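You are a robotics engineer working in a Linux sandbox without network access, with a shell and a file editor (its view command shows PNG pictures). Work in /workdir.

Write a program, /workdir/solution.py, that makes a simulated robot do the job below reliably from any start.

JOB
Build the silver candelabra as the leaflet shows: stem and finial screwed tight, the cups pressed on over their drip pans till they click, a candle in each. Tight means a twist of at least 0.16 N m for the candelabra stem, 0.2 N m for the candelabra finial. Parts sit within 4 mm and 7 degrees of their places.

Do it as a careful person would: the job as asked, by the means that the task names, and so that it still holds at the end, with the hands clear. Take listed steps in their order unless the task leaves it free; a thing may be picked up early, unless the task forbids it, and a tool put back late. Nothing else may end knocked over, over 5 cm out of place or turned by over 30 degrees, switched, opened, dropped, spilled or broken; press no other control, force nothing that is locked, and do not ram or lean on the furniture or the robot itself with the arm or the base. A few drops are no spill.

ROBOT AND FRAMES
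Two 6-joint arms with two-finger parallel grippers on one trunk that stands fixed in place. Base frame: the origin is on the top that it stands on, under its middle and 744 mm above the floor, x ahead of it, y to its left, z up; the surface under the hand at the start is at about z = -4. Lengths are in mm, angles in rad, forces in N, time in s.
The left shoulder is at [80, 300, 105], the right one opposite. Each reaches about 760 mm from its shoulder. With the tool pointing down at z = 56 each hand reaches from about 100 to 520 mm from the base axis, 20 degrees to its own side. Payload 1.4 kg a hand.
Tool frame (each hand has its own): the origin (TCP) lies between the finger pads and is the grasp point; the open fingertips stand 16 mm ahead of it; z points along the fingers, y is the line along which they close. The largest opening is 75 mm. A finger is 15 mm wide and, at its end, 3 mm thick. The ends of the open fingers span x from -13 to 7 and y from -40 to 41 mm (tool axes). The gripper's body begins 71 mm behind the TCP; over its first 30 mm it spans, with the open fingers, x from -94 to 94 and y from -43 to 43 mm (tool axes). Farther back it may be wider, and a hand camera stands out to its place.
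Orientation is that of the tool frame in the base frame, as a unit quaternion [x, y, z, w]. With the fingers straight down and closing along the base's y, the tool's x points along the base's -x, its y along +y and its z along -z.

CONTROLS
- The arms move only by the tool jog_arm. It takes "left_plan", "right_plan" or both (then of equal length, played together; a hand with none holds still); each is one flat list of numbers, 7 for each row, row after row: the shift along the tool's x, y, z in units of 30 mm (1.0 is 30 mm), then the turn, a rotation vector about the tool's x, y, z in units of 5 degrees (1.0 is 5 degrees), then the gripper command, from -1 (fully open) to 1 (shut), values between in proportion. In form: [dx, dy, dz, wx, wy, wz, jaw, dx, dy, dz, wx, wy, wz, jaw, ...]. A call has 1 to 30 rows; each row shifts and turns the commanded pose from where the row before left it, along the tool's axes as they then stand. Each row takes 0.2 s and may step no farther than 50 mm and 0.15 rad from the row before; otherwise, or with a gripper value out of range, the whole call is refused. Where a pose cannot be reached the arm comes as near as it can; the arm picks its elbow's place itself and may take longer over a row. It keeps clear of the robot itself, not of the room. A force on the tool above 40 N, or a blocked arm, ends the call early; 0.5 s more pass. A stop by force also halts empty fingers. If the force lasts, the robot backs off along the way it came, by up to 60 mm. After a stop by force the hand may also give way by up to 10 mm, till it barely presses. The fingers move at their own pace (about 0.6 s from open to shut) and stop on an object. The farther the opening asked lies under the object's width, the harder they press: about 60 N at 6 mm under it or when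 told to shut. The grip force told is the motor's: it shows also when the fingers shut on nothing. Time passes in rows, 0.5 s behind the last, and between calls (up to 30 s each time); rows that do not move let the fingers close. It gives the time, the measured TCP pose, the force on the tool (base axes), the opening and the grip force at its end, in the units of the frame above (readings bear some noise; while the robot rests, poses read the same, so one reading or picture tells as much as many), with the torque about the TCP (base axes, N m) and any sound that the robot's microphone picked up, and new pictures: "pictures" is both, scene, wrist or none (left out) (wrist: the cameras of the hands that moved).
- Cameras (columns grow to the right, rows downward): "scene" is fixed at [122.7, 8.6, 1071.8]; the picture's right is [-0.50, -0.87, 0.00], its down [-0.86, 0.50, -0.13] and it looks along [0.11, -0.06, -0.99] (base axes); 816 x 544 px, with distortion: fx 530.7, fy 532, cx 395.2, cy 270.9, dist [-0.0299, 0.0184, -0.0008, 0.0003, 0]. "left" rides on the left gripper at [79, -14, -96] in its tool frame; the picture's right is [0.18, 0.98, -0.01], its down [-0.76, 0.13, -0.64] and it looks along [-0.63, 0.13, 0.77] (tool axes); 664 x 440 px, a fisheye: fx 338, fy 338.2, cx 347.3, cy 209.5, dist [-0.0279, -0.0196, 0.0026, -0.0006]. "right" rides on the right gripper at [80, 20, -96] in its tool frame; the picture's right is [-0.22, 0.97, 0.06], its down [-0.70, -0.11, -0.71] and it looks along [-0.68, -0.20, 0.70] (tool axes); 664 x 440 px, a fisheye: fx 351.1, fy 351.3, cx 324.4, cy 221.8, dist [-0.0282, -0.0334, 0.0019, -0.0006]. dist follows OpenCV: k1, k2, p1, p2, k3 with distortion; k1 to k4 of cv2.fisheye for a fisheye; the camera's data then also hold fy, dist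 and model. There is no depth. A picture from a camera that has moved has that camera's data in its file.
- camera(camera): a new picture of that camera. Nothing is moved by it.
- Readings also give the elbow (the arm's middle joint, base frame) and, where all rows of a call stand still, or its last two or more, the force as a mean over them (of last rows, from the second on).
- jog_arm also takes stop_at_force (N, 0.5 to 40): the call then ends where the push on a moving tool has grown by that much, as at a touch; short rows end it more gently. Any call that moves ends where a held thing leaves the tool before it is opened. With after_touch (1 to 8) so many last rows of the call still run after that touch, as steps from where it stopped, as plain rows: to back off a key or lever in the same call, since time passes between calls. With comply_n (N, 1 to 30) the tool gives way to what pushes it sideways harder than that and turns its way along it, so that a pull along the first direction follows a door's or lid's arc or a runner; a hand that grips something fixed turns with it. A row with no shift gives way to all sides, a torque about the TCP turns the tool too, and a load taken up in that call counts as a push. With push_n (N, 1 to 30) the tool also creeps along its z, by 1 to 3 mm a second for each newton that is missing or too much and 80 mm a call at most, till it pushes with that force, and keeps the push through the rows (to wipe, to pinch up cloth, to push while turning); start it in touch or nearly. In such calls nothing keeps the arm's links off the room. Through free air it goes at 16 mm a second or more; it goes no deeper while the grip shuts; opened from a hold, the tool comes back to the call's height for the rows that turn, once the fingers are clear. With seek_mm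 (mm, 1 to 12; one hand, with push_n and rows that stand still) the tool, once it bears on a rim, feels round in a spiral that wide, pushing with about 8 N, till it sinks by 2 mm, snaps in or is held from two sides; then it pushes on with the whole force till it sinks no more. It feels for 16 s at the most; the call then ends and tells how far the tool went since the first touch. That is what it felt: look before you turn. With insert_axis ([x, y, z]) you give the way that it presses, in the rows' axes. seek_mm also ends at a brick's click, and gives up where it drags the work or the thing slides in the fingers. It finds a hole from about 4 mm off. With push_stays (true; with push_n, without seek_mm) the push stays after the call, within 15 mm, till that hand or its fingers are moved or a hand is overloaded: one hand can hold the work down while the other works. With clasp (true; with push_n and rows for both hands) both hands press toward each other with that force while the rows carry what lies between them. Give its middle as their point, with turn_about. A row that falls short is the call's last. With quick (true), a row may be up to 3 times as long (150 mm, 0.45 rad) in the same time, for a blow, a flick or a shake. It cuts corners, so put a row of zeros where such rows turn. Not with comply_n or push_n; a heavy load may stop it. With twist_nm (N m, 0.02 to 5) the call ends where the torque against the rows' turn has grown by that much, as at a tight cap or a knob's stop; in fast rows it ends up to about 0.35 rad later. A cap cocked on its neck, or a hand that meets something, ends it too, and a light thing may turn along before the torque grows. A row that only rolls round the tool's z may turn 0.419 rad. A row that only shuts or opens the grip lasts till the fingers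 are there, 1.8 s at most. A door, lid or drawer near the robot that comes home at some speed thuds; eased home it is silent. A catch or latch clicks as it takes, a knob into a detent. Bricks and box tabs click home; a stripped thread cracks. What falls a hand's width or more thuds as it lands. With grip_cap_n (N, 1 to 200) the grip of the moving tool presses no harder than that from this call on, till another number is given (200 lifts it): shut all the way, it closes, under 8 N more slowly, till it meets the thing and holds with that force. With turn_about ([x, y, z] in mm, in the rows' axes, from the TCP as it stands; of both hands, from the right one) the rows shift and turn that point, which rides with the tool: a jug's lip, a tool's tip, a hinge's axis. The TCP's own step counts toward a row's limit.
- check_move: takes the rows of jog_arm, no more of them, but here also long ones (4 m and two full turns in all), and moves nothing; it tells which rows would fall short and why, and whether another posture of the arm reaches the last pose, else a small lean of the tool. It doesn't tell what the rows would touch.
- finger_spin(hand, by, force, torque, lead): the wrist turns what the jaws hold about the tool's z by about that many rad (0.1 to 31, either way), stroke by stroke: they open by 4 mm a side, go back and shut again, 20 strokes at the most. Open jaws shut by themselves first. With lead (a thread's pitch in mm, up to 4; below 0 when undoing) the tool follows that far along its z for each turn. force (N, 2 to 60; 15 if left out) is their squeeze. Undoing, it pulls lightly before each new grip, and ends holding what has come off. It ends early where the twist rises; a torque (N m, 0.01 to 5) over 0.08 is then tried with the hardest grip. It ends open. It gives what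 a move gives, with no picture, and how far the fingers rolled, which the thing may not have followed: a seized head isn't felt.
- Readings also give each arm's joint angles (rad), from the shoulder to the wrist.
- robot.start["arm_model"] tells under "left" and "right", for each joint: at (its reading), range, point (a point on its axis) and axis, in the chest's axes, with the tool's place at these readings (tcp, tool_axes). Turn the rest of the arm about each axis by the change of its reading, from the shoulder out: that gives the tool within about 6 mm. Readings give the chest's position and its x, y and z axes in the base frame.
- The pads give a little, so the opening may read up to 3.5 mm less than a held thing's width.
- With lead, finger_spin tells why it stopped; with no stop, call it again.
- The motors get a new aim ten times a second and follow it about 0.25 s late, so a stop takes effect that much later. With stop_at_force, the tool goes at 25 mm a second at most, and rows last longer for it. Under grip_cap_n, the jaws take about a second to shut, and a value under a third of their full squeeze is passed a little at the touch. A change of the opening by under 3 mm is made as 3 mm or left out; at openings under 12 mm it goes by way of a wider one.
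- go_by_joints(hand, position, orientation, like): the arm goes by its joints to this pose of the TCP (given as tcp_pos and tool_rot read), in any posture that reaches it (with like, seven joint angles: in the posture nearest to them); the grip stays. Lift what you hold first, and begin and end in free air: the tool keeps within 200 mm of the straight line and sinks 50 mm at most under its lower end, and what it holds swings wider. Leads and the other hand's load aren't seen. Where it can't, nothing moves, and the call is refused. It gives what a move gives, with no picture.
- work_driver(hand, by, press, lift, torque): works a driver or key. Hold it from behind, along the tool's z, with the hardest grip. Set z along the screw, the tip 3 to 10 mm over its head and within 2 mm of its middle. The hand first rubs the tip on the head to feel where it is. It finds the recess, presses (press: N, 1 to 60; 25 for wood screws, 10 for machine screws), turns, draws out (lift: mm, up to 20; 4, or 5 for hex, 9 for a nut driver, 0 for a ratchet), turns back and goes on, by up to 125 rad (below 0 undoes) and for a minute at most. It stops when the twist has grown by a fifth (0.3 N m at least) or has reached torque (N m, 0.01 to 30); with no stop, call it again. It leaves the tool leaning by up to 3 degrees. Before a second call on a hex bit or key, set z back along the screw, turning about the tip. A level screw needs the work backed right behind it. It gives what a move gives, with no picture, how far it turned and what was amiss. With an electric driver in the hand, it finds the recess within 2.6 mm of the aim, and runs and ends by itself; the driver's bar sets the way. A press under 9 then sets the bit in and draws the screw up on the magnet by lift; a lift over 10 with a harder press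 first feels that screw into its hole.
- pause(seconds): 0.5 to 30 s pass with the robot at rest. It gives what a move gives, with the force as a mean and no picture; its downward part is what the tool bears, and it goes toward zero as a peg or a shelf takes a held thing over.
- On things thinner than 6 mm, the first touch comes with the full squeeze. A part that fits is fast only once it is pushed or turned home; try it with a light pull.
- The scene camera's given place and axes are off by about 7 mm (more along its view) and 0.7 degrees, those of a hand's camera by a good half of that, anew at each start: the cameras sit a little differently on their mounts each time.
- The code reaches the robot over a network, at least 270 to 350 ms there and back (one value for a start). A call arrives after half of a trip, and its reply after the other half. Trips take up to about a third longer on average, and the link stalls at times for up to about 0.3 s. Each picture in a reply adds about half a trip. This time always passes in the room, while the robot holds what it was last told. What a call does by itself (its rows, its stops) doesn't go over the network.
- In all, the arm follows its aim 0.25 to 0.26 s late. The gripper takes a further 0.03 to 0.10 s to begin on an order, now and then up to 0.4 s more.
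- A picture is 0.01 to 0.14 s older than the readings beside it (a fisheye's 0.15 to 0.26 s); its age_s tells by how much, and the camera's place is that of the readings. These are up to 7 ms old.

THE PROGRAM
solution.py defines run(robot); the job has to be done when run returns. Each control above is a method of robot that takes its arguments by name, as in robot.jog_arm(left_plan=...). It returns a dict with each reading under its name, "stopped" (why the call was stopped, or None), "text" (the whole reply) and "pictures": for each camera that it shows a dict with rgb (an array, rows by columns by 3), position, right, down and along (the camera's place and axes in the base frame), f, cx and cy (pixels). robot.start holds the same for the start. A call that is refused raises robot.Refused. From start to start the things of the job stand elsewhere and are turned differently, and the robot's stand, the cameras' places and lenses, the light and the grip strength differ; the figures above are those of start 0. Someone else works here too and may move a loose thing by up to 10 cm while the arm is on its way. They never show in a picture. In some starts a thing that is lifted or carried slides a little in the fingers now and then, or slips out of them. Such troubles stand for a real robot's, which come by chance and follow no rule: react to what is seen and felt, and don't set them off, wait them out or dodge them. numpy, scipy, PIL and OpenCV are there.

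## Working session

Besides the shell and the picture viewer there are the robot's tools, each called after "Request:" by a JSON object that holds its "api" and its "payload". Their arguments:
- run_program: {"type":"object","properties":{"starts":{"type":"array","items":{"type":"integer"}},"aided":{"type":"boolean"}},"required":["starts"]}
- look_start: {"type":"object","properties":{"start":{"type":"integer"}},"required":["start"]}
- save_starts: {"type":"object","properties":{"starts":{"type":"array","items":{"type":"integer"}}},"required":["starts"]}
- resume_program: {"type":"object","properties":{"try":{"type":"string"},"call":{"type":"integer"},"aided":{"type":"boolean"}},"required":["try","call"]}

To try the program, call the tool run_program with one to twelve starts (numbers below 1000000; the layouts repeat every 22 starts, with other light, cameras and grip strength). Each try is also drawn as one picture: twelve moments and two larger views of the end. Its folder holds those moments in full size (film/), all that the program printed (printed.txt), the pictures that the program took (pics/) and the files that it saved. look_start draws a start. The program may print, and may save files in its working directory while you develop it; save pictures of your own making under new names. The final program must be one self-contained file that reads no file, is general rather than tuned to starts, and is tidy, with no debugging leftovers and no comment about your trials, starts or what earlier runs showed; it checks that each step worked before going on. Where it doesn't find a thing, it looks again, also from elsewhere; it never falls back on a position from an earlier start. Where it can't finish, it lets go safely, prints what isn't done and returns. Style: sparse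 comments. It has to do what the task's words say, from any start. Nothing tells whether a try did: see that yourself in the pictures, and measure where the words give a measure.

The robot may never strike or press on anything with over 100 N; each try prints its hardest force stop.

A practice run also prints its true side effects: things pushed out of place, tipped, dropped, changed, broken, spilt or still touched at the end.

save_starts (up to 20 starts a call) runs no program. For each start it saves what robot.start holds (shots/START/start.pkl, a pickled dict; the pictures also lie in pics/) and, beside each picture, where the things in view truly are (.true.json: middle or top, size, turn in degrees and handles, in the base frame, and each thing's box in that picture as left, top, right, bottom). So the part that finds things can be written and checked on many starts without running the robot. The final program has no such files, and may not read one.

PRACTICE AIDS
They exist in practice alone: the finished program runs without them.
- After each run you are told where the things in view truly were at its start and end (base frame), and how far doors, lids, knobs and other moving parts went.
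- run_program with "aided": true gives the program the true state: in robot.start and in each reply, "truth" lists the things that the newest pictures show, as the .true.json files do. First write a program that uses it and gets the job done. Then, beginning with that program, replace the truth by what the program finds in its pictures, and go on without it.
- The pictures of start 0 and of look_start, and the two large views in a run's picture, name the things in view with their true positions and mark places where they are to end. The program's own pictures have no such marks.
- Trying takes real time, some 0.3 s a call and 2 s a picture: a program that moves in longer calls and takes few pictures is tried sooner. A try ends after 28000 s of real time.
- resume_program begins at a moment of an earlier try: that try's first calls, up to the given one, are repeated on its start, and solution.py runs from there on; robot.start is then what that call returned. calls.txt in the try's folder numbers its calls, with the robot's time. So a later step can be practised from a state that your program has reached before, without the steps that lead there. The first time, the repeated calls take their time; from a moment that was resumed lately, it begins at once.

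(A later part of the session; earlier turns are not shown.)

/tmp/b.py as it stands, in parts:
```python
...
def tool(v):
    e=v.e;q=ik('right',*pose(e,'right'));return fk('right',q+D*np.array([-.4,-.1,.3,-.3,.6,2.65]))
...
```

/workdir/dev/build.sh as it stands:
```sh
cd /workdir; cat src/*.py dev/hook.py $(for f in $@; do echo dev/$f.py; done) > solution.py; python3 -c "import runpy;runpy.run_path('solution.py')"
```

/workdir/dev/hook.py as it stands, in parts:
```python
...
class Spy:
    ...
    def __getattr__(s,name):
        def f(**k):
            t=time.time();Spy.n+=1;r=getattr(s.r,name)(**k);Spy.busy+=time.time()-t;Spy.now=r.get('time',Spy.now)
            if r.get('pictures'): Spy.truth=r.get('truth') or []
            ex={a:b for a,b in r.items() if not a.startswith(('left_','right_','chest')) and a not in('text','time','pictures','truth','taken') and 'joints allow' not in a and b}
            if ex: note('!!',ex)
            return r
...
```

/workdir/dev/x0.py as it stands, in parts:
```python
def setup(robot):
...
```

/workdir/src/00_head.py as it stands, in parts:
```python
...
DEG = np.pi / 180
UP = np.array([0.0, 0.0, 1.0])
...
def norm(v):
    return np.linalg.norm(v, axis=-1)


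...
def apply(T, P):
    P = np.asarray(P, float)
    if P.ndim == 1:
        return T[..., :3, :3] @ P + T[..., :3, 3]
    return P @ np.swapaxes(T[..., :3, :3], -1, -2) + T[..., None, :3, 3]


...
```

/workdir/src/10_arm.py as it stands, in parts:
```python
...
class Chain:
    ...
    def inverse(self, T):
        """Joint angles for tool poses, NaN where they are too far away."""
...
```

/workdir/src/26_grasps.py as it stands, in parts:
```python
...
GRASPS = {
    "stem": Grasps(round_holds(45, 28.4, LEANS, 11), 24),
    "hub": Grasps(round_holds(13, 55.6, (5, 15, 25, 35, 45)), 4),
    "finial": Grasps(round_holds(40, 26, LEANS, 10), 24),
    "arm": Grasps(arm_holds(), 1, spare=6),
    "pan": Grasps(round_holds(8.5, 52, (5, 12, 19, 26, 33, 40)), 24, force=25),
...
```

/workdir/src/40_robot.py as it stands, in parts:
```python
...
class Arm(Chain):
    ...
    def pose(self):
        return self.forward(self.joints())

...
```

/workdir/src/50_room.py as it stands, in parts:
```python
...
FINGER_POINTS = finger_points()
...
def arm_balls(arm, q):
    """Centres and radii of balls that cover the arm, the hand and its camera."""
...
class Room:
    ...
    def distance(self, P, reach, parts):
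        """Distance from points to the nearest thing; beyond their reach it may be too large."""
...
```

View /workdir/shots/0/pics/000_scene.png

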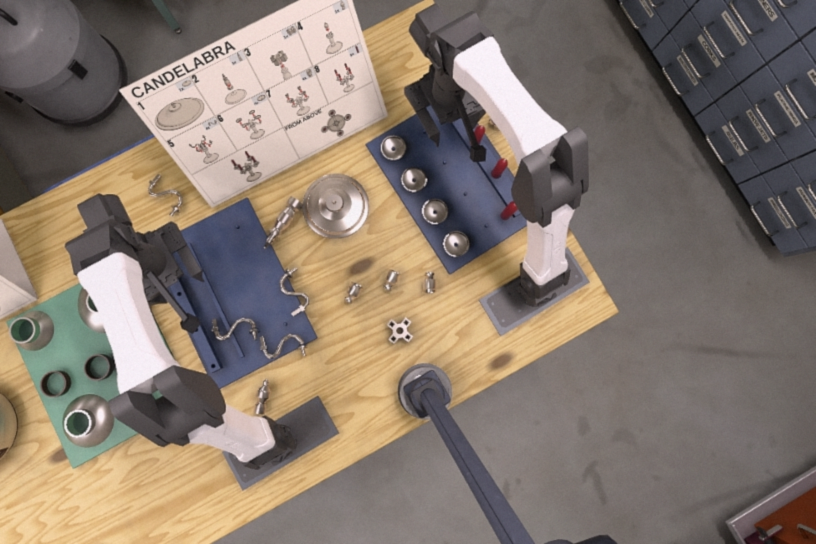

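```bash
cd /workdir && export OMP_NUM_THREADS=1 && cat > dev/xd.py <<'EOF'
def run(robot):
    J=setup(robot);foot,stem,hub,fin=J.room.parts[:4];L,R=J.arms
    room=J.room;part=fin;pose=fin.pose;arm=L
    grasps=GRASPS['finial'];tool=pose@grasps.poses
    for g in ((6,0),(6,1),(8,0),(8,1),(10,1)):
        T=tool[g];q=arm.inverse(T);print(g,q/DEG,T[:3,3],T[:3,2])
        f=FINGER_POINTS+[0,grasps.opening[g[0]]/2,0]
        for nm,P in (('f+',apply(T,f)),('f-',apply(T,f*[1,-1,1]))):
            d=room.distance(P,30,[]);k=(d/(1+.06*norm(FINGER_POINTS-16*UP))).argmin();print(' ',nm,d[k],P[k],FINGER_POINTS[k])
        B,r=arm_balls(arm,q);d=room.distance(B,60,[])-r;print('  balls',d.min(),d.argmin())
        D=norm(B[22:,None]-B[None,:14])-r[22:,None]-r[None,:14];print('  self',D.min(),np.unravel_index(D.argmin(),D.shape))
        D=norm(B[16:]-(arm.base-70*UP))-r[16:]-42;print('  base',D.min(),D.argmin())
EOF
sh dev/build.sh x0 xd && python3 dev/mock.py 012_start0 88
```

```text
(6, 0) [ 29.4  12.5 132.6  66.5  97.9 -12.2] [167.8 276.2  16.4] [-0.4  0.4 -0.8]
  f+ -4.258104104215892 [180.5 294.6  -0.3] [-6.  0. 16.]
  f- 5.324141065573883 [201.5 180.4   9.3] [-80.3  23.6 -43. ]
  balls 17.532514431280006 35
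  self 3.5750097826469087 (np.int64(7), np.int64(5))
  base 84.36084357637517 13
(6, 1) [ 36.7  12.3 134.1  65.5 106.    3. ] [166.6 275.   16.1] [-0.2  0.5 -0.8]
  f+ 1.7657207425790808 [181.5 296.2   5.8] [-6.  0. 16.]
  f- -2.5546464123190127 [150.7 262.9  -6.6] [-6.  3. 16.]
  balls 8.499034991042592 35
  self -0.7440728106038392 (np.int64(7), np.int64(2))
  base 71.42745460203852 13
(8, 0) [ 28.8   8.2 134.6  64.8  97.3 -13.2] [167.5 276.5  16.6] [-0.3  0.3 -0.9]
  f+ -4.194187098056911 [181.1 294.   -0.2] [-6.  0. 16.]
  f- 11.945479235878102 [201.4 180.4  15.9] [-80.3  23.6 -43. ]
  balls 25.47496451532129 35
  self -0.16067979360290963 (np.int64(7), np.int64(3))
  base 78.38150093385312 13
(8, 1) [ 37.1   7.9 136.3  63.7 106.    2.2] [166.3 275.2  16.4] [-0.2  0.5 -0.8]
  f+ 1.8296377487380582 [182.  295.7   5.8] [-6.  0. 16.]
  f- -2.4907294061600354 [151.3 262.3  -6.5] [-6.  3. 16.]
  balls 16.15869886634171 35
  self -7.035793736359885 (np.int64(7), np.int64(2))
  base 64.89317898027598 13
(10, 1) [ 37.4   3.3 138.5  62.  106.    1.4] [166.  275.5  16.6] [-0.1  0.5 -0.9]
  f+ 1.8937136680112694 [182.6 295.1   5.9] [-6.  0. 16.]
  f- -2.426653486886824 [151.9 261.8  -6.4] [-6.  3. 16.]
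  balls 23.620008743903867 35
  self -12.730252583950907 (np.int64(7), np.int64(2))
  base 58.26102211831436 13
mock ok
```

```bash
cd /workdir && export OMP_NUM_THREADS=1 && sed -i 's/(X>170)/(X>192)/' dev/x0.py && sh dev/build.sh x0 x1 && python3 dev/mock.py 012_start0 88; grep -v "fit\|r0.0" /tmp/mock/log.txt
```

```text
mock ok
89 t253 !! {'arm_model': {'left': {'at': [0.01065, 0.43197, 0.0, 1.33116, 1.38527, 1.56015, 0.01169], 'range': [[-2.58309, 3.01942], [-1.53589, 2.05949], [0.0, 0.0], [0.03491, 3.05433], [-1.53589, 1.53589], [0.03491, 3.10669], [-2.05949, 2.05949]], 'point': [[60.0, 300.0, -40.9], [80.0, 299.8, 0.0], [80.0, 299.8, 0.0], [190.5, 298.6, 239.8], [442.5, 295.9, 251.8], [481.5, 295.5, 177.5], [441.7, 295.5, 142.5]], 'axis': [[0.0, 0.0, -1.0], [0.0107, 0.9999, 0.0], [0.0, 0.0, 0.0], [0.0107, 0.9999, 0.0], [0.0107, 0.9999, 0.0], [0.9999, -0.0107, -0.0069], [0.007, 0.0105, 0.9999]], 'slides': [False, False, False, False, False, False, False], 'tcp': [396.8, 294.1, 11.8], 'tool_axes': [[-1.0, -0.0009, 0.007], [-0.001, 0.9999, -0.0105], [-0.007, -0.0105, -0.9999]]}, 'right': {'at': [0.00977, 0.44262, 0.0, 1.28666, 1.42611, 1.56067, 0.01501], 'range': [[-2.58309, 3.01942], [-1.53589, 2.05949], [0.0, 0.0], [0.03491, 3.05433], [-1.53589, 1.53589], [0.03491, 3.10669], [-2.05949, 2.05949]], 'point': [[60.0, -300.0, -40.9], [80.0, -299.8, 0.0], [80.0, -299.8, 0.0], [193.1, -298.7, 238.6], [444.5, -296.2, 259.2], [482.9, -295.9, 184.6], [443.0, -295.9, 149.9]], 'axis': [[0.0, 0.0, 1.0], [-0.0098, 1.0, 0.0], [0.0, 0.0, 0.0], [-0.0098, 1.0, 0.0], [-0.0098, 1.0, 0.0], [-0.9999, -0.0098, 0.0138], [-0.0139, 0.01, -0.9999]], 'slides': [False, False, False, False, False, False, False], 'tcp': [397.1, -294.3, 19.5], 'tool_axes': [[-0.9999, 0.0052, 0.0139], [0.0054, 0.9999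, 0.0099], [-0.0139, 0.01, -0.9999]]}}}
89 t253 hub right pick 0.0 both 1.7 6 [-0.8  0.1 -0.6  0.6 -0.1 -0.8]
90 t256 !! {'arm_model': {'left': {'at': [0.01065, 0.43197, 0.0, 1.33116, 1.38527, 1.56015, 0.01169], 'range': [[-2.58309, 3.01942], [-1.53589, 2.05949], [0.0, 0.0], [0.03491, 3.05433], [-1.53589, 1.53589], [0.03491, 3.10669], [-2.05949, 2.05949]], 'point': [[60.0, 300.0, -40.9], [80.0, 299.8, 0.0], [80.0, 299.8, 0.0], [190.5, 298.6, 239.8], [442.5, 295.9, 251.8], [481.5, 295.5, 177.5], [441.7, 295.5, 142.5]], 'axis': [[0.0, 0.0, -1.0], [0.0107, 0.9999, 0.0], [0.0, 0.0, 0.0], [0.0107, 0.9999, 0.0], [0.0107, 0.9999, 0.0], [0.9999, -0.0107, -0.0069], [0.007, 0.0105, 0.9999]], 'slides': [False, False, False, False, False, False, False], 'tcp': [396.8, 294.1, 11.8], 'tool_axes': [[-1.0, -0.0009, 0.007], [-0.001, 0.9999, -0.0105], [-0.007, -0.0105, -0.9999]]}, 'right': {'at': [0.00977, 0.44262, 0.0, 1.28666, 1.42611, 1.56067, 0.01501], 'range': [[-2.58309, 3.01942], [-1.53589, 2.05949], [0.0, 0.0], [0.03491, 3.05433], [-1.53589, 1.53589], [0.03491, 3.10669], [-2.05949, 2.05949]], 'point': [[60.0, -300.0, -40.9], [80.0, -299.8, 0.0], [80.0, -299.8, 0.0], [193.1, -298.7, 238.6], [444.5, -296.2, 259.2], [482.9, -295.9, 184.6], [443.0, -295.9, 149.9]], 'axis': [[0.0, 0.0, 1.0], [-0.0098, 1.0, 0.0], [0.0, 0.0, 0.0], [-0.0098, 1.0, 0.0], [-0.0098, 1.0, 0.0], [-0.9999, -0.0098, 0.0138], [-0.0139, 0.01, -0.9999]], 'slides': [False, False, False, False, False, False, False], 'tcp': [397.1, -294.3, 19.5], 'tool_axes': [[-0.9999, 0.0052, 0.0139], [0.0054, 0.9999, 0.0099], [-0.0139, 0.01, -0.9999]]}}}
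91 t259 !! {'arm_model': {'left': {'at': [0.01065, 0.43197, 0.0, 1.33116, 1.38527, 1.56015, 0.01169], 'range': [[-2.58309, 3.01942], [-1.53589, 2.05949], [0.0, 0.0], [0.03491, 3.05433], [-1.53589, 1.53589], [0.03491, 3.10669], [-2.05949, 2.05949]], 'point': [[60.0, 300.0, -40.9], [80.0, 299.8, 0.0], [80.0, 299.8, 0.0], [190.5, 298.6, 239.8], [442.5, 295.9, 251.8], [481.5, 295.5, 177.5], [441.7, 295.5, 142.5]], 'axis': [[0.0, 0.0, -1.0], [0.0107, 0.9999, 0.0], [0.0, 0.0, 0.0], [0.0107, 0.9999, 0.0], [0.0107, 0.9999, 0.0], [0.9999, -0.0107, -0.0069], [0.007, 0.0105, 0.9999]], 'slides': [False, False, False, False, False, False, False], 'tcp': [396.8, 294.1, 11.8], 'tool_axes': [[-1.0, -0.0009, 0.007], [-0.001, 0.9999, -0.0105], [-0.007, -0.0105, -0.9999]]}, 'right': {'at': [0.00977, 0.44262, 0.0, 1.28666, 1.42611, 1.56067, 0.01501], 'range': [[-2.58309, 3.01942], [-1.53589, 2.05949], [0.0, 0.0], [0.03491, 3.05433], [-1.53589, 1.53589], [0.03491, 3.10669], [-2.05949, 2.05949]], 'point': [[60.0, -300.0, -40.9], [80.0, -299.8, 0.0], [80.0, -299.8, 0.0], [193.1, -298.7, 238.6], [444.5, -296.2, 259.2], [482.9, -295.9, 184.6], [443.0, -295.9, 149.9]], 'axis': [[0.0, 0.0, 1.0], [-0.0098, 1.0, 0.0], [0.0, 0.0, 0.0], [-0.0098, 1.0, 0.0], [-0.0098, 1.0, 0.0], [-0.9999, -0.0098, 0.0138], [-0.0139, 0.01, -0.9999]], 'slides': [False, False, False, False, False, False, False], 'tcp': [397.1, -294.3, 19.5], 'tool_axes': [[-0.9999, 0.0052, 0.0139], [0.0054, 0.9999, 0.0099], [-0.0139, 0.01, -0.9999]]}}}
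92 t260 !! {'arm_model': {'left': {'at': [0.01065, 0.43197, 0.0, 1.33116, 1.38527, 1.56015, 0.01169], 'range': [[-2.58309, 3.01942], [-1.53589, 2.05949], [0.0, 0.0], [0.03491, 3.05433], [-1.53589, 1.53589], [0.03491, 3.10669], [-2.05949, 2.05949]], 'point': [[60.0, 300.0, -40.9], [80.0, 299.8, 0.0], [80.0, 299.8, 0.0], [190.5, 298.6, 239.8], [442.5, 295.9, 251.8], [481.5, 295.5, 177.5], [441.7, 295.5, 142.5]], 'axis': [[0.0, 0.0, -1.0], [0.0107, 0.9999, 0.0], [0.0, 0.0, 0.0], [0.0107, 0.9999, 0.0], [0.0107, 0.9999, 0.0], [0.9999, -0.0107, -0.0069], [0.007, 0.0105, 0.9999]], 'slides': [False, False, False, False, False, False, False], 'tcp': [396.8, 294.1, 11.8], 'tool_axes': [[-1.0, -0.0009, 0.007], [-0.001, 0.9999, -0.0105], [-0.007, -0.0105, -0.9999]]}, 'right': {'at': [0.00977, 0.44262, 0.0, 1.28666, 1.42611, 1.56067, 0.01501], 'range': [[-2.58309, 3.01942], [-1.53589, 2.05949], [0.0, 0.0], [0.03491, 3.05433], [-1.53589, 1.53589], [0.03491, 3.10669], [-2.05949, 2.05949]], 'point': [[60.0, -300.0, -40.9], [80.0, -299.8, 0.0], [80.0, -299.8, 0.0], [193.1, -298.7, 238.6], [444.5, -296.2, 259.2], [482.9, -295.9, 184.6], [443.0, -295.9, 149.9]], 'axis': [[0.0, 0.0, 1.0], [-0.0098, 1.0, 0.0], [0.0, 0.0, 0.0], [-0.0098, 1.0, 0.0], [-0.0098, 1.0, 0.0], [-0.9999, -0.0098, 0.0138], [-0.0139, 0.01, -0.9999]], 'slides': [False, False, False, False, False, False, False], 'tcp': [397.1, -294.3, 19.5], 'tool_axes': [[-0.9999, 0.0052, 0.0139], [0.0054, 0.9999, 0.0099], [-0.0139, 0.01, -0.9999]]}}}
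93 t262 !! {'arm_model': {'left': {'at': [0.01065, 0.43197, 0.0, 1.33116, 1.38527, 1.56015, 0.01169], 'range': [[-2.58309, 3.01942], [-1.53589, 2.05949], [0.0, 0.0], [0.03491, 3.05433], [-1.53589, 1.53589], [0.03491, 3.10669], [-2.05949, 2.05949]], 'point': [[60.0, 300.0, -40.9], [80.0, 299.8, 0.0], [80.0, 299.8, 0.0], [190.5, 298.6, 239.8], [442.5, 295.9, 251.8], [481.5, 295.5, 177.5], [441.7, 295.5, 142.5]], 'axis': [[0.0, 0.0, -1.0], [0.0107, 0.9999, 0.0], [0.0, 0.0, 0.0], [0.0107, 0.9999, 0.0], [0.0107, 0.9999, 0.0], [0.9999, -0.0107, -0.0069], [0.007, 0.0105, 0.9999]], 'slides': [False, False, False, False, False, False, False], 'tcp': [396.8, 294.1, 11.8], 'tool_axes': [[-1.0, -0.0009, 0.007], [-0.001, 0.9999, -0.0105], [-0.007, -0.0105, -0.9999]]}, 'right': {'at': [0.00977, 0.44262, 0.0, 1.28666, 1.42611, 1.56067, 0.01501], 'range': [[-2.58309, 3.01942], [-1.53589, 2.05949], [0.0, 0.0], [0.03491, 3.05433], [-1.53589, 1.53589], [0.03491, 3.10669], [-2.05949, 2.05949]], 'point': [[60.0, -300.0, -40.9], [80.0, -299.8, 0.0], [80.0, -299.8, 0.0], [193.1, -298.7, 238.6], [444.5, -296.2, 259.2], [482.9, -295.9, 184.6], [443.0, -295.9, 149.9]], 'axis': [[0.0, 0.0, 1.0], [-0.0098, 1.0, 0.0], [0.0, 0.0, 0.0], [-0.0098, 1.0, 0.0], [-0.0098, 1.0, 0.0], [-0.9999, -0.0098, 0.0138], [-0.0139, 0.01, -0.9999]], 'slides': [False, False, False, False, False, False, False], 'tcp': [397.1, -294.3, 19.5], 'tool_axes': [[-0.9999, 0.0052, 0.0139], [0.0054, 0.9999, 0.0099], [-0.0139, 0.01, -0.9999]]}}}
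94 t264 !! {'arm_model': {'left': {'at': [0.01065, 0.43197, 0.0, 1.33116, 1.38527, 1.56015, 0.01169], 'range': [[-2.58309, 3.01942], [-1.53589, 2.05949], [0.0, 0.0], [0.03491, 3.05433], [-1.53589, 1.53589], [0.03491, 3.10669], [-2.05949, 2.05949]], 'point': [[60.0, 300.0, -40.9], [80.0, 299.8, 0.0], [80.0, 299.8, 0.0], [190.5, 298.6, 239.8], [442.5, 295.9, 251.8], [481.5, 295.5, 177.5], [441.7, 295.5, 142.5]], 'axis': [[0.0, 0.0, -1.0], [0.0107, 0.9999, 0.0], [0.0, 0.0, 0.0], [0.0107, 0.9999, 0.0], [0.0107, 0.9999, 0.0], [0.9999, -0.0107, -0.0069], [0.007, 0.0105, 0.9999]], 'slides': [False, False, False, False, False, False, False], 'tcp': [396.8, 294.1, 11.8], 'tool_axes': [[-1.0, -0.0009, 0.007], [-0.001, 0.9999, -0.0105], [-0.007, -0.0105, -0.9999]]}, 'right': {'at': [0.00977, 0.44262, 0.0, 1.28666, 1.42611, 1.56067, 0.01501], 'range': [[-2.58309, 3.01942], [-1.53589, 2.05949], [0.0, 0.0], [0.03491, 3.05433], [-1.53589, 1.53589], [0.03491, 3.10669], [-2.05949, 2.05949]], 'point': [[60.0, -300.0, -40.9], [80.0, -299.8, 0.0], [80.0, -299.8, 0.0], [193.1, -298.7, 238.6], [444.5, -296.2, 259.2], [482.9, -295.9, 184.6], [443.0, -295.9, 149.9]], 'axis': [[0.0, 0.0, 1.0], [-0.0098, 1.0, 0.0], [0.0, 0.0, 0.0], [-0.0098, 1.0, 0.0], [-0.0098, 1.0, 0.0], [-0.9999, -0.0098, 0.0138], [-0.0139, 0.01, -0.9999]], 'slides': [False, False, False, False, False, False, False], 'tcp': [397.1, -294.3, 19.5], 'tool_axes': [[-0.9999, 0.0052, 0.0139], [0.0054, 0.9999, 0.0099], [-0.0139, 0.01, -0.9999]]}}}
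95 t265 !! {'arm_model': {'left': {'at': [0.01065, 0.43197, 0.0, 1.33116, 1.38527, 1.56015, 0.01169], 'range': [[-2.58309, 3.01942], [-1.53589, 2.05949], [0.0, 0.0], [0.03491, 3.05433], [-1.53589, 1.53589], [0.03491, 3.10669], [-2.05949, 2.05949]], 'point': [[60.0, 300.0, -40.9], [80.0, 299.8, 0.0], [80.0, 299.8, 0.0], [190.5, 298.6, 239.8], [442.5, 295.9, 251.8], [481.5, 295.5, 177.5], [441.7, 295.5, 142.5]], 'axis': [[0.0, 0.0, -1.0], [0.0107, 0.9999, 0.0], [0.0, 0.0, 0.0], [0.0107, 0.9999, 0.0], [0.0107, 0.9999, 0.0], [0.9999, -0.0107, -0.0069], [0.007, 0.0105, 0.9999]], 'slides': [False, False, False, False, False, False, False], 'tcp': [396.8, 294.1, 11.8], 'tool_axes': [[-1.0, -0.0009, 0.007], [-0.001, 0.9999, -0.0105], [-0.007, -0.0105, -0.9999]]}, 'right': {'at': [0.00977, 0.44262, 0.0, 1.28666, 1.42611, 1.56067, 0.01501], 'range': [[-2.58309, 3.01942], [-1.53589, 2.05949], [0.0, 0.0], [0.03491, 3.05433], [-1.53589, 1.53589], [0.03491, 3.10669], [-2.05949, 2.05949]], 'point': [[60.0, -300.0, -40.9], [80.0, -299.8, 0.0], [80.0, -299.8, 0.0], [193.1, -298.7, 238.6], [444.5, -296.2, 259.2], [482.9, -295.9, 184.6], [443.0, -295.9, 149.9]], 'axis': [[0.0, 0.0, 1.0], [-0.0098, 1.0, 0.0], [0.0, 0.0, 0.0], [-0.0098, 1.0, 0.0], [-0.0098, 1.0, 0.0], [-0.9999, -0.0098, 0.0138], [-0.0139, 0.01, -0.9999]], 'slides': [False, False, False, False, False, False, False], 'tcp': [397.1, -294.3, 19.5], 'tool_axes': [[-0.9999, 0.0052, 0.0139], [0.0054, 0.9999, 0.0099], [-0.0139, 0.01, -0.9999]]}}}
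96 t267 !! {'arm_model': {'left': {'at': [0.01065, 0.43197, 0.0, 1.33116, 1.38527, 1.56015, 0.01169], 'range': [[-2.58309, 3.01942], [-1.53589, 2.05949], [0.0, 0.0], [0.03491, 3.05433], [-1.53589, 1.53589], [0.03491, 3.10669], [-2.05949, 2.05949]], 'point': [[60.0, 300.0, -40.9], [80.0, 299.8, 0.0], [80.0, 299.8, 0.0], [190.5, 298.6, 239.8], [442.5, 295.9, 251.8], [481.5, 295.5, 177.5], [441.7, 295.5, 142.5]], 'axis': [[0.0, 0.0, -1.0], [0.0107, 0.9999, 0.0], [0.0, 0.0, 0.0], [0.0107, 0.9999, 0.0], [0.0107, 0.9999, 0.0], [0.9999, -0.0107, -0.0069], [0.007, 0.0105, 0.9999]], 'slides': [False, False, False, False, False, False, False], 'tcp': [396.8, 294.1, 11.8], 'tool_axes': [[-1.0, -0.0009, 0.007], [-0.001, 0.9999, -0.0105], [-0.007, -0.0105, -0.9999]]}, 'right': {'at': [0.00977, 0.44262, 0.0, 1.28666, 1.42611, 1.56067, 0.01501], 'range': [[-2.58309, 3.01942], [-1.53589, 2.05949], [0.0, 0.0], [0.03491, 3.05433], [-1.53589, 1.53589], [0.03491, 3.10669], [-2.05949, 2.05949]], 'point': [[60.0, -300.0, -40.9], [80.0, -299.8, 0.0], [80.0, -299.8, 0.0], [193.1, -298.7, 238.6], [444.5, -296.2, 259.2], [482.9, -295.9, 184.6], [443.0, -295.9, 149.9]], 'axis': [[0.0, 0.0, 1.0], [-0.0098, 1.0, 0.0], [0.0, 0.0, 0.0], [-0.0098, 1.0, 0.0], [-0.0098, 1.0, 0.0], [-0.9999, -0.0098, 0.0138], [-0.0139, 0.01, -0.9999]], 'slides': [False, False, False, False, False, False, False], 'tcp': [397.1, -294.3, 19.5], 'tool_axes': [[-0.9999, 0.0052, 0.0139], [0.0054, 0.9999, 0.0099], [-0.0139, 0.01, -0.9999]]}}}
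97 t269 !! {'arm_model': {'left': {'at': [0.01065, 0.43197, 0.0, 1.33116, 1.38527, 1.56015, 0.01169], 'range': [[-2.58309, 3.01942], [-1.53589, 2.05949], [0.0, 0.0], [0.03491, 3.05433], [-1.53589, 1.53589], [0.03491, 3.10669], [-2.05949, 2.05949]], 'point': [[60.0, 300.0, -40.9], [80.0, 299.8, 0.0], [80.0, 299.8, 0.0], [190.5, 298.6, 239.8], [442.5, 295.9, 251.8], [481.5, 295.5, 177.5], [441.7, 295.5, 142.5]], 'axis': [[0.0, 0.0, -1.0], [0.0107, 0.9999, 0.0], [0.0, 0.0, 0.0], [0.0107, 0.9999, 0.0], [0.0107, 0.9999, 0.0], [0.9999, -0.0107, -0.0069], [0.007, 0.0105, 0.9999]], 'slides': [False, False, False, False, False, False, False], 'tcp': [396.8, 294.1, 11.8], 'tool_axes': [[-1.0, -0.0009, 0.007], [-0.001, 0.9999, -0.0105], [-0.007, -0.0105, -0.9999]]}, 'right': {'at': [0.00977, 0.44262, 0.0, 1.28666, 1.42611, 1.56067, 0.01501], 'range': [[-2.58309, 3.01942], [-1.53589, 2.05949], [0.0, 0.0], [0.03491, 3.05433], [-1.53589, 1.53589], [0.03491, 3.10669], [-2.05949, 2.05949]], 'point': [[60.0, -300.0, -40.9], [80.0, -299.8, 0.0], [80.0, -299.8, 0.0], [193.1, -298.7, 238.6], [444.5, -296.2, 259.2], [482.9, -295.9, 184.6], [443.0, -295.9, 149.9]], 'axis': [[0.0, 0.0, 1.0], [-0.0098, 1.0, 0.0], [0.0, 0.0, 0.0], [-0.0098, 1.0, 0.0], [-0.0098, 1.0, 0.0], [-0.9999, -0.0098, 0.0138], [-0.0139, 0.01, -0.9999]], 'slides': [False, False, False, False, False, False, False], 'tcp': [397.1, -294.3, 19.5], 'tool_axes': [[-0.9999, 0.0052, 0.0139], [0.0054, 0.9999, 0.0099], [-0.0139, 0.01, -0.9999]]}}}
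98 t270 !! {'arm_model': {'left': {'at': [0.01065, 0.43197, 0.0, 1.33116, 1.38527, 1.56015, 0.01169], 'range': [[-2.58309, 3.01942], [-1.53589, 2.05949], [0.0, 0.0], [0.03491, 3.05433], [-1.53589, 1.53589], [0.03491, 3.10669], [-2.05949, 2.05949]], 'point': [[60.0, 300.0, -40.9], [80.0, 299.8, 0.0], [80.0, 299.8, 0.0], [190.5, 298.6, 239.8], [442.5, 295.9, 251.8], [481.5, 295.5, 177.5], [441.7, 295.5, 142.5]], 'axis': [[0.0, 0.0, -1.0], [0.0107, 0.9999, 0.0], [0.0, 0.0, 0.0], [0.0107, 0.9999, 0.0], [0.0107, 0.9999, 0.0], [0.9999, -0.0107, -0.0069], [0.007, 0.0105, 0.9999]], 'slides': [False, False, False, False, False, False, False], 'tcp': [396.8, 294.1, 11.8], 'tool_axes': [[-1.0, -0.0009, 0.007], [-0.001, 0.9999, -0.0105], [-0.007, -0.0105, -0.9999]]}, 'right': {'at': [0.00977, 0.44262, 0.0, 1.28666, 1.42611, 1.56067, 0.01501], 'range': [[-2.58309, 3.01942], [-1.53589, 2.05949], [0.0, 0.0], [0.03491, 3.05433], [-1.53589, 1.53589], [0.03491, 3.10669], [-2.05949, 2.05949]], 'point': [[60.0, -300.0, -40.9], [80.0, -299.8, 0.0], [80.0, -299.8, 0.0], [193.1, -298.7, 238.6], [444.5, -296.2, 259.2], [482.9, -295.9, 184.6], [443.0, -295.9, 149.9]], 'axis': [[0.0, 0.0, 1.0], [-0.0098, 1.0, 0.0], [0.0, 0.0, 0.0], [-0.0098, 1.0, 0.0], [-0.0098, 1.0, 0.0], [-0.9999, -0.0098, 0.0138], [-0.0139, 0.01, -0.9999]], 'slides': [False, False, False, False, False, False, False], 'tcp': [397.1, -294.3, 19.5], 'tool_axes': [[-0.9999, 0.0052, 0.0139], [0.0054, 0.9999, 0.0099], [-0.0139, 0.01, -0.9999]]}}}
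< truncated lines 13-75 >
...99, 0.0], [0.9999, -0.0107, -0.0069], [0.007, 0.0105, 0.9999]], 'slides': [False, False, False, False, False, False, False], 'tcp': [396.8, 294.1, 11.8], 'tool_axes': [[-1.0, -0.0009, 0.007], [-0.001, 0.9999, -0.0105], [-0.007, -0.0105, -0.9999]]}, 'right': {'at': [0.00977, 0.44262, 0.0, 1.28666, 1.42611, 1.56067, 0.01501], 'range': [[-2.58309, 3.01942], [-1.53589, 2.05949], [0.0, 0.0], [0.03491, 3.05433], [-1.53589, 1.53589], [0.03491, 3.10669], [-2.05949, 2.05949]], 'point': [[60.0, -300.0, -40.9], [80.0, -299.8, 0.0], [80.0, -299.8, 0.0], [193.1, -298.7, 238.6], [444.5, -296.2, 259.2], [482.9, -295.9, 184.6], [443.0, -295.9, 149.9]], 'axis': [[0.0, 0.0, 1.0], [-0.0098, 1.0, 0.0], [0.0, 0.0, 0.0], [-0.0098, 1.0, 0.0], [-0.0098, 1.0, 0.0], [-0.9999, -0.0098, 0.0138], [-0.0139, 0.01, -0.9999]], 'slides': [False, False, False, False, False, False, False], 'tcp': [397.1, -294.3, 19.5], 'tool_axes': [[-0.9999, 0.0052, 0.0139], [0.0054, 0.9999, 0.0099], [-0.0139, 0.01, -0.9999]]}}}
144 t359 trim 5 [ 5.  -5.   4.4]
145 t361 !! {'arm_model': {'left': {'at': [0.01065, 0.43197, 0.0, 1.33116, 1.38527, 1.56015, 0.01169], 'range': [[-2.58309, 3.01942], [-1.53589, 2.05949], [0.0, 0.0], [0.03491, 3.05433], [-1.53589, 1.53589], [0.03491, 3.10669], [-2.05949, 2.05949]], 'point': [[60.0, 300.0, -40.9], [80.0, 299.8, 0.0], [80.0, 299.8, 0.0], [190.5, 298.6, 239.8], [442.5, 295.9, 251.8], [481.5, 295.5, 177.5], [441.7, 295.5, 142.5]], 'axis': [[0.0, 0.0, -1.0], [0.0107, 0.9999, 0.0], [0.0, 0.0, 0.0], [0.0107, 0.9999, 0.0], [0.0107, 0.9999, 0.0], [0.9999, -0.0107, -0.0069], [0.007, 0.0105, 0.9999]], 'slides': [False, False, False, False, False, False, False], 'tcp': [396.8, 294.1, 11.8], 'tool_axes': [[-1.0, -0.0009, 0.007], [-0.001, 0.9999, -0.0105], [-0.007,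 -0.0105, -0.9999]]}, 'right': {'at': [0.00977, 0.44262, 0.0, 1.28666, 1.42611, 1.56067, 0.01501], 'range': [[-2.58309, 3.01942], [-1.53589, 2.05949], [0.0, 0.0], [0.03491, 3.05433], [-1.53589, 1.53589], [0.03491, 3.10669], [-2.05949, 2.05949]], 'point': [[60.0, -300.0, -40.9], [80.0, -299.8, 0.0], [80.0, -299.8, 0.0], [193.1, -298.7, 238.6], [444.5, -296.2, 259.2], [482.9, -295.9, 184.6], [443.0, -295.9, 149.9]], 'axis': [[0.0, 0.0, 1.0], [-0.0098, 1.0, 0.0], [0.0, 0.0, 0.0], [-0.0098, 1.0, 0.0], [-0.0098, 1.0, 0.0], [-0.9999, -0.0098, 0.0138], [-0.0139, 0.01, -0.9999]], 'slides': [False, False, False, False, False, False, False], 'tcp': [397.1, -294.3, 19.5], 'tool_axes': [[-0.9999, 0.0052, 0.0139], [0.0054, 0.9999, 0.0099], [-0.0139, 0.01, -0.9999]]}}}
145 t361    shoulder [15.9 -9.3 13.6] tilt [ 0.1 -5.7  4.2] F [ 1.  -0.9  0.7]
146 t363 !! {'arm_model': {'left': {'at': [0.01065, 0.43197, 0.0, 1.33116, 1.38527, 1.56015, 0.01169], 'range': [[-2.58309, 3.01942], [-1.53589, 2.05949], [0.0, 0.0], [0.03491, 3.05433], [-1.53589, 1.53589], [0.03491, 3.10669], [-2.05949, 2.05949]], 'point': [[60.0, 300.0, -40.9], [80.0, 299.8, 0.0], [80.0, 299.8, 0.0], [190.5, 298.6, 239.8], [442.5, 295.9, 251.8], [481.5, 295.5, 177.5], [441.7, 295.5, 142.5]], 'axis': [[0.0, 0.0, -1.0], [0.0107, 0.9999, 0.0], [0.0, 0.0, 0.0], [0.0107, 0.9999, 0.0], [0.0107, 0.9999, 0.0], [0.9999, -0.0107, -0.0069], [0.007, 0.0105, 0.9999]], 'slides': [False, False, False, False, False, False, False], 'tcp': [396.8, 294.1, 11.8], 'tool_axes': [[-1.0, -0.0009, 0.007], [-0.001, 0.9999, -0.0105], [-0.007, -0.0105, -0.9999]]}, 'right': {'at': [0.00977, 0.44262, 0.0, 1.28666, 1.42611, 1.56067, 0.01501], 'range': [[-2.58309, 3.01942], [-1.53589, 2.05949], [0.0, 0.0], [0.03491, 3.05433], [-1.53589, 1.53589], [0.03491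, 3.10669], [-2.05949, 2.05949]], 'point': [[60.0, -300.0, -40.9], [80.0, -299.8, 0.0], [80.0, -299.8, 0.0], [193.1, -298.7, 238.6], [444.5, -296.2, 259.2], [482.9, -295.9, 184.6], [443.0, -295.9, 149.9]], 'axis': [[0.0, 0.0, 1.0], [-0.0098, 1.0, 0.0], [0.0, 0.0, 0.0], [-0.0098, 1.0, 0.0], [-0.0098, 1.0, 0.0], [-0.9999, -0.0098, 0.0138], [-0.0139, 0.01, -0.9999]], 'slides': [False, False, False, False, False, False, False], 'tcp': [397.1, -294.3, 19.5], 'tool_axes': [[-0.9999, 0.0052, 0.0139], [0.0054, 0.9999, 0.0099], [-0.0139, 0.01, -0.9999]]}}}
147 t365 !! {'arm_model': {'left': {'at': [0.01065, 0.43197, 0.0, 1.33116, 1.38527, 1.56015, 0.01169], 'range': [[-2.58309, 3.01942], [-1.53589, 2.05949], [0.0, 0.0], [0.03491, 3.05433], [-1.53589, 1.53589], [0.03491, 3.10669], [-2.05949, 2.05949]], 'point': [[60.0, 300.0, -40.9], [80.0, 299.8, 0.0], [80.0, 299.8, 0.0], [190.5, 298.6, 239.8], [442.5, 295.9, 251.8], [481.5, 295.5, 177.5], [441.7, 295.5, 142.5]], 'axis': [[0.0, 0.0, -1.0], [0.0107, 0.9999, 0.0], [0.0, 0.0, 0.0], [0.0107, 0.9999, 0.0], [0.0107, 0.9999, 0.0], [0.9999, -0.0107, -0.0069], [0.007, 0.0105, 0.9999]], 'slides': [False, False, False, False, False, False, False], 'tcp': [396.8, 294.1, 11.8], 'tool_axes': [[-1.0, -0.0009, 0.007], [-0.001, 0.9999, -0.0105], [-0.007, -0.0105, -0.9999]]}, 'right': {'at': [0.00977, 0.44262, 0.0, 1.28666, 1.42611, 1.56067, 0.01501], 'range': [[-2.58309, 3.01942], [-1.53589, 2.05949], [0.0, 0.0], [0.03491, 3.05433], [-1.53589, 1.53589], [0.03491, 3.10669], [-2.05949, 2.05949]], 'point': [[60.0, -300.0, -40.9], [80.0, -299.8, 0.0], [80.0, -299.8, 0.0], [193.1, -298.7, 238.6], [444.5, -296.2, 259.2], [482.9, -295.9, 184.6], [443.0, -295.9, 149.9]], 'axis': [[0.0, 0.0, 1.0], [-0.0098, 1.0, 0.0], [0.0, 0.0, 0.0], [-0.0098, 1.0, 0.0],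 [-0.0098, 1.0, 0.0], [-0.9999, -0.0098, 0.0138], [-0.0139, 0.01, -0.9999]], 'slides': [False, False, False, False, False, False, False], 'tcp': [397.1, -294.3, 19.5], 'tool_axes': [[-0.9999, 0.0052, 0.0139], [0.0054, 0.9999, 0.0099], [-0.0139, 0.01, -0.9999]]}}}
148 t366 !! {'arm_model': {'left': {'at': [0.01065, 0.43197, 0.0, 1.33116, 1.38527, 1.56015, 0.01169], 'range': [[-2.58309, 3.01942], [-1.53589, 2.05949], [0.0, 0.0], [0.03491, 3.05433], [-1.53589, 1.53589], [0.03491, 3.10669], [-2.05949, 2.05949]], 'point': [[60.0, 300.0, -40.9], [80.0, 299.8, 0.0], [80.0, 299.8, 0.0], [190.5, 298.6, 239.8], [442.5, 295.9, 251.8], [481.5, 295.5, 177.5], [441.7, 295.5, 142.5]], 'axis': [[0.0, 0.0, -1.0], [0.0107, 0.9999, 0.0], [0.0, 0.0, 0.0], [0.0107, 0.9999, 0.0], [0.0107, 0.9999, 0.0], [0.9999, -0.0107, -0.0069], [0.007, 0.0105, 0.9999]], 'slides': [False, False, False, False, False, False, False], 'tcp': [396.8, 294.1, 11.8], 'tool_axes': [[-1.0, -0.0009, 0.007], [-0.001, 0.9999, -0.0105], [-0.007, -0.0105, -0.9999]]}, 'right': {'at': [0.00977, 0.44262, 0.0, 1.28666, 1.42611, 1.56067, 0.01501], 'range': [[-2.58309, 3.01942], [-1.53589, 2.05949], [0.0, 0.0], [0.03491, 3.05433], [-1.53589, 1.53589], [0.03491, 3.10669], [-2.05949, 2.05949]], 'point': [[60.0, -300.0, -40.9], [80.0, -299.8, 0.0], [80.0, -299.8, 0.0], [193.1, -298.7, 238.6], [444.5, -296.2, 259.2], [482.9, -295.9, 184.6], [443.0, -295.9, 149.9]], 'axis': [[0.0, 0.0, 1.0], [-0.0098, 1.0, 0.0], [0.0, 0.0, 0.0], [-0.0098, 1.0, 0.0], [-0.0098, 1.0, 0.0], [-0.9999, -0.0098, 0.0138], [-0.0139, 0.01, -0.9999]], 'slides': [False, False, False, False, False, False, False], 'tcp': [397.1, -294.3, 19.5], 'tool_axes': [[-0.9999, 0.0052, 0.0139], [0.0054, 0.9999, 0.0099], [-0.0139, 0.01, -0.9999]]}}}
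149 t368 !! {'arm_model': {'left': {'at': [0.01065, 0.43197, 0.0, 1.33116, 1.38527, 1.56015, 0.01169], 'range': [[-2.58309, 3.01942], [-1.53589, 2.05949], [0.0, 0.0], [0.03491, 3.05433], [-1.53589, 1.53589], [0.03491, 3.10669], [-2.05949, 2.05949]], 'point': [[60.0, 300.0, -40.9], [80.0, 299.8, 0.0], [80.0, 299.8, 0.0], [190.5, 298.6, 239.8], [442.5, 295.9, 251.8], [481.5, 295.5, 177.5], [441.7, 295.5, 142.5]], 'axis': [[0.0, 0.0, -1.0], [0.0107, 0.9999, 0.0], [0.0, 0.0, 0.0], [0.0107, 0.9999, 0.0], [0.0107, 0.9999, 0.0], [0.9999, -0.0107, -0.0069], [0.007, 0.0105, 0.9999]], 'slides': [False, False, False, False, False, False, False], 'tcp': [396.8, 294.1, 11.8], 'tool_axes': [[-1.0, -0.0009, 0.007], [-0.001, 0.9999, -0.0105], [-0.007, -0.0105, -0.9999]]}, 'right': {'at': [0.00977, 0.44262, 0.0, 1.28666, 1.42611, 1.56067, 0.01501], 'range': [[-2.58309, 3.01942], [-1.53589, 2.05949], [0.0, 0.0], [0.03491, 3.05433], [-1.53589, 1.53589], [0.03491, 3.10669], [-2.05949, 2.05949]], 'point': [[60.0, -300.0, -40.9], [80.0, -299.8, 0.0], [80.0, -299.8, 0.0], [193.1, -298.7, 238.6], [444.5, -296.2, 259.2], [482.9, -295.9, 184.6], [443.0, -295.9, 149.9]], 'axis': [[0.0, 0.0, 1.0], [-0.0098, 1.0, 0.0], [0.0, 0.0, 0.0], [-0.0098, 1.0, 0.0], [-0.0098, 1.0, 0.0], [-0.9999, -0.0098, 0.0138], [-0.0139, 0.01, -0.9999]], 'slides': [False, False, False, False, False, False, False], 'tcp': [397.1, -294.3, 19.5], 'tool_axes': [[-0.9999, 0.0052, 0.0139], [0.0054, 0.9999, 0.0099], [-0.0139, 0.01, -0.9999]]}}}
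150 t369 !! {'arm_model': {'left': {'at': [0.01065, 0.43197, 0.0, 1.33116, 1.38527, 1.56015, 0.01169], 'range': [[-2.58309, 3.01942], [-1.53589, 2.05949], [0.0, 0.0], [0.03491, 3.05433], [-1.53589, 1.53589], [0.03491, 3.10669], [-2.05949, 2.05949]], 'point': [[60.0, 300.0, -40.9], [80.0, 299.8, 0.0], [80.0, 299.8, 0.0], [190.5, 298.6, 239.8], [442.5, 295.9, 251.8], [481.5, 295.5, 177.5], [441.7, 295.5, 142.5]], 'axis': [[0.0, 0.0, -1.0], [0.0107, 0.9999, 0.0], [0.0, 0.0, 0.0], [0.0107, 0.9999, 0.0], [0.0107, 0.9999, 0.0], [0.9999, -0.0107, -0.0069], [0.007, 0.0105, 0.9999]], 'slides': [False, False, False, False, False, False, False], 'tcp': [396.8, 294.1, 11.8], 'tool_axes': [[-1.0, -0.0009, 0.007], [-0.001, 0.9999, -0.0105], [-0.007, -0.0105, -0.9999]]}, 'right': {'at': [0.00977, 0.44262, 0.0, 1.28666, 1.42611, 1.56067, 0.01501], 'range': [[-2.58309, 3.01942], [-1.53589, 2.05949], [0.0, 0.0], [0.03491, 3.05433], [-1.53589, 1.53589], [0.03491, 3.10669], [-2.05949, 2.05949]], 'point': [[60.0, -300.0, -40.9], [80.0, -299.8, 0.0], [80.0, -299.8, 0.0], [193.1, -298.7, 238.6], [444.5, -296.2, 259.2], [482.9, -295.9, 184.6], [443.0, -295.9, 149.9]], 'axis': [[0.0, 0.0, 1.0], [-0.0098, 1.0, 0.0], [0.0, 0.0, 0.0], [-0.0098, 1.0, 0.0], [-0.0098, 1.0, 0.0], [-0.9999, -0.0098, 0.0138], [-0.0139, 0.01, -0.9999]], 'slides': [False, False, False, False, False, False, False], 'tcp': [397.1, -294.3, 19.5], 'tool_axes': [[-0.9999, 0.0052, 0.0139], [0.0054, 0.9999, 0.0099], [-0.0139, 0.01, -0.9999]]}}}
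151 t370 !! {'arm_model': {'left': {'at': [0.01065, 0.43197, 0.0, 1.33116, 1.38527, 1.56015, 0.01169], 'range': [[-2.58309, 3.01942], [-1.53589, 2.05949], [0.0, 0.0], [0.03491, 3.05433], [-1.53589, 1.53589], [0.03491, 3.10669], [-2.05949, 2.05949]], 'point': [[60.0, 300.0, -40.9], [80.0, 299.8, 0.0], [80.0, 299.8, 0.0], [190.5, 298.6, 239.8], [442.5, 295.9, 251.8], [481.5, 295.5, 177.5], [441.7, 295.5, 142.5]], 'axis': [[0.0, 0.0, -1.0], [0.0107, 0.9999, 0.0], [0.0, 0.0, 0.0], [0.0107, 0.9999, 0.0], [0.0107, 0.9999, 0.0], [0.9999, -0.0107, -0.0069], [0.007, 0.0105, 0.9999]], 'slides': [False, False, False, False, False, False, False], 'tcp': [396.8, 294.1, 11.8], 'tool_axes': [[-1.0, -0.0009, 0.007], [-0.001, 0.9999, -0.0105], [-0.007, -0.0105, -0.9999]]}, 'right': {'at': [0.00977, 0.44262, 0.0, 1.28666, 1.42611, 1.56067, 0.01501], 'range': [[-2.58309, 3.01942], [-1.53589, 2.05949], [0.0, 0.0], [0.03491, 3.05433], [-1.53589, 1.53589], [0.03491, 3.10669], [-2.05949, 2.05949]], 'point': [[60.0, -300.0, -40.9], [80.0, -299.8, 0.0], [80.0, -299.8, 0.0], [193.1, -298.7, 238.6], [444.5, -296.2, 259.2], [482.9, -295.9, 184.6], [443.0, -295.9, 149.9]], 'axis': [[0.0, 0.0, 1.0], [-0.0098, 1.0, 0.0], [0.0, 0.0, 0.0], [-0.0098, 1.0, 0.0], [-0.0098, 1.0, 0.0], [-0.9999, -0.0098, 0.0138], [-0.0139, 0.01, -0.9999]], 'slides': [False, False, False, False, False, False, False], 'tcp': [397.1, -294.3, 19.5], 'tool_axes': [[-0.9999, 0.0052, 0.0139], [0.0054, 0.9999, 0.0099], [-0.0139, 0.01, -0.9999]]}}}
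152 t372 !! {'arm_model': {'left': {'at': [0.01065, 0.43197, 0.0, 1.33116, 1.38527, 1.56015, 0.01169], 'range': [[-2.58309, 3.01942], [-1.53589, 2.05949], [0.0, 0.0], [0.03491, 3.05433], [-1.53589, 1.53589], [0.03491, 3.10669], [-2.05949, 2.05949]], 'point': [[60.0, 300.0, -40.9], [80.0, 299.8, 0.0], [80.0, 299.8, 0.0], [190.5, 298.6, 239.8], [442.5, 295.9, 251.8], [481.5, 295.5, 177.5], [441.7, 295.5, 142.5]], 'axis': [[0.0, 0.0, -1.0], [0.0107, 0.9999, 0.0], [0.0, 0.0, 0.0], [0.0107, 0.9999, 0.0], [0.0107, 0.9999, 0.0], [0.9999, -0.0107, -0.0069], [0.007, 0.0105, 0.9999]], 'slides': [False, False, False, False, False, False, False], 'tcp': [396.8, 294.1, 11.8], 'tool_axes': [[-1.0, -0.0009, 0.007], [-0.001, 0.9999, -0.0105], [-0.007, -0.0105, -0.9999]]}, 'right': {'at': [0.00977, 0.44262, 0.0, 1.28666, 1.42611, 1.56067, 0.01501], 'range': [[-2.58309, 3.01942], [-1.53589, 2.05949], [0.0, 0.0], [0.03491, 3.05433], [-1.53589, 1.53589], [0.03491, 3.10669], [-2.05949, 2.05949]], 'point': [[60.0, -300.0, -40.9], [80.0, -299.8, 0.0], [80.0, -299.8, 0.0], [193.1, -298.7, 238.6], [444.5, -296.2, 259.2], [482.9, -295.9, 184.6], [443.0, -295.9, 149.9]], 'axis': [[0.0, 0.0, 1.0], [-0.0098, 1.0, 0.0], [0.0, 0.0, 0.0], [-0.0098, 1.0, 0.0], [-0.0098, 1.0, 0.0], [-0.9999, -0.0098, 0.0138], [-0.0139, 0.01, -0.9999]], 'slides': [False, False, False, False, False, False, False], 'tcp': [397.1, -294.3, 19.5], 'tool_axes': [[-0.9999, 0.0052, 0.0139], [0.0054, 0.9999, 0.0099], [-0.0139, 0.01, -0.9999]]}}}
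153 t374 !! {'arm_model': {'left': {'at': [0.01065, 0.43197, 0.0, 1.33116, 1.38527, 1.56015, 0.01169], 'range': [[-2.58309, 3.01942], [-1.53589, 2.05949], [0.0, 0.0], [0.03491, 3.05433], [-1.53589, 1.53589], [0.03491, 3.10669], [-2.05949, 2.05949]], 'point': [[60.0, 300.0, -40.9], [80.0, 299.8, 0.0], [80.0, 299.8, 0.0], [190.5, 298.6, 239.8], [442.5, 295.9, 251.8], [481.5, 295.5, 177.5], [441.7, 295.5, 142.5]], 'axis': [[0.0, 0.0, -1.0], [0.0107, 0.9999, 0.0], [0.0, 0.0, 0.0], [0.0107, 0.9999, 0.0], [0.0107, 0.9999, 0.0], [0.9999, -0.0107, -0.0069], [0.007, 0.0105, 0.9999]], 'slides': [False, False, False, False, False, False, False], 'tcp': [396.8, 294.1, 11.8], 'tool_axes': [[-1.0, -0.0009, 0.007], [-0.001, 0.9999, -0.0105], [-0.007, -0.0105, -0.9999]]}, 'right': {'at': [0.00977, 0.44262, 0.0, 1.28666, 1.42611, 1.56067, 0.01501], 'range': [[-2.58309, 3.01942], [-1.53589, 2.05949], [0.0, 0.0], [0.03491, 3.05433], [-1.53589, 1.53589], [0.03491, 3.10669], [-2.05949, 2.05949]], 'point': [[60.0, -300.0, -40.9], [80.0, -299.8, 0.0], [80.0, -299.8, 0.0], [193.1, -298.7, 238.6], [444.5, -296.2, 259.2], [482.9, -295.9, 184.6], [443.0, -295.9, 149.9]], 'axis': [[0.0, 0.0, 1.0], [-0.0098, 1.0, 0.0], [0.0, 0.0, 0.0], [-0.0098, 1.0, 0.0], [-0.0098, 1.0, 0.0], [-0.9999, -0.0098, 0.0138], [-0.0139, 0.01, -0.9999]], 'slides': [False, False, False, False, False, False, False], 'tcp': [397.1, -294.3, 19.5], 'tool_axes': [[-0.9999, 0.0052, 0.0139], [0.0054, 0.9999, 0.0099], [-0.0139, 0.01, -0.9999]]}}}
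153 t374    T candelabra hub [129.0, -17.0, 7.0] -159.0 0
153 t374    T candelabra finial [156.0, 282.0, 9.0] 59.0 85
```

```bash
cd /workdir && sed -i "s/if ex: note('!!',ex)/if ex: note('!!',str(ex)[:160])/; s/'truth','taken')/'truth','taken','arm_model')/" dev/hook.py && sh dev/build.sh x0 x1
```

```text
(no output)
```

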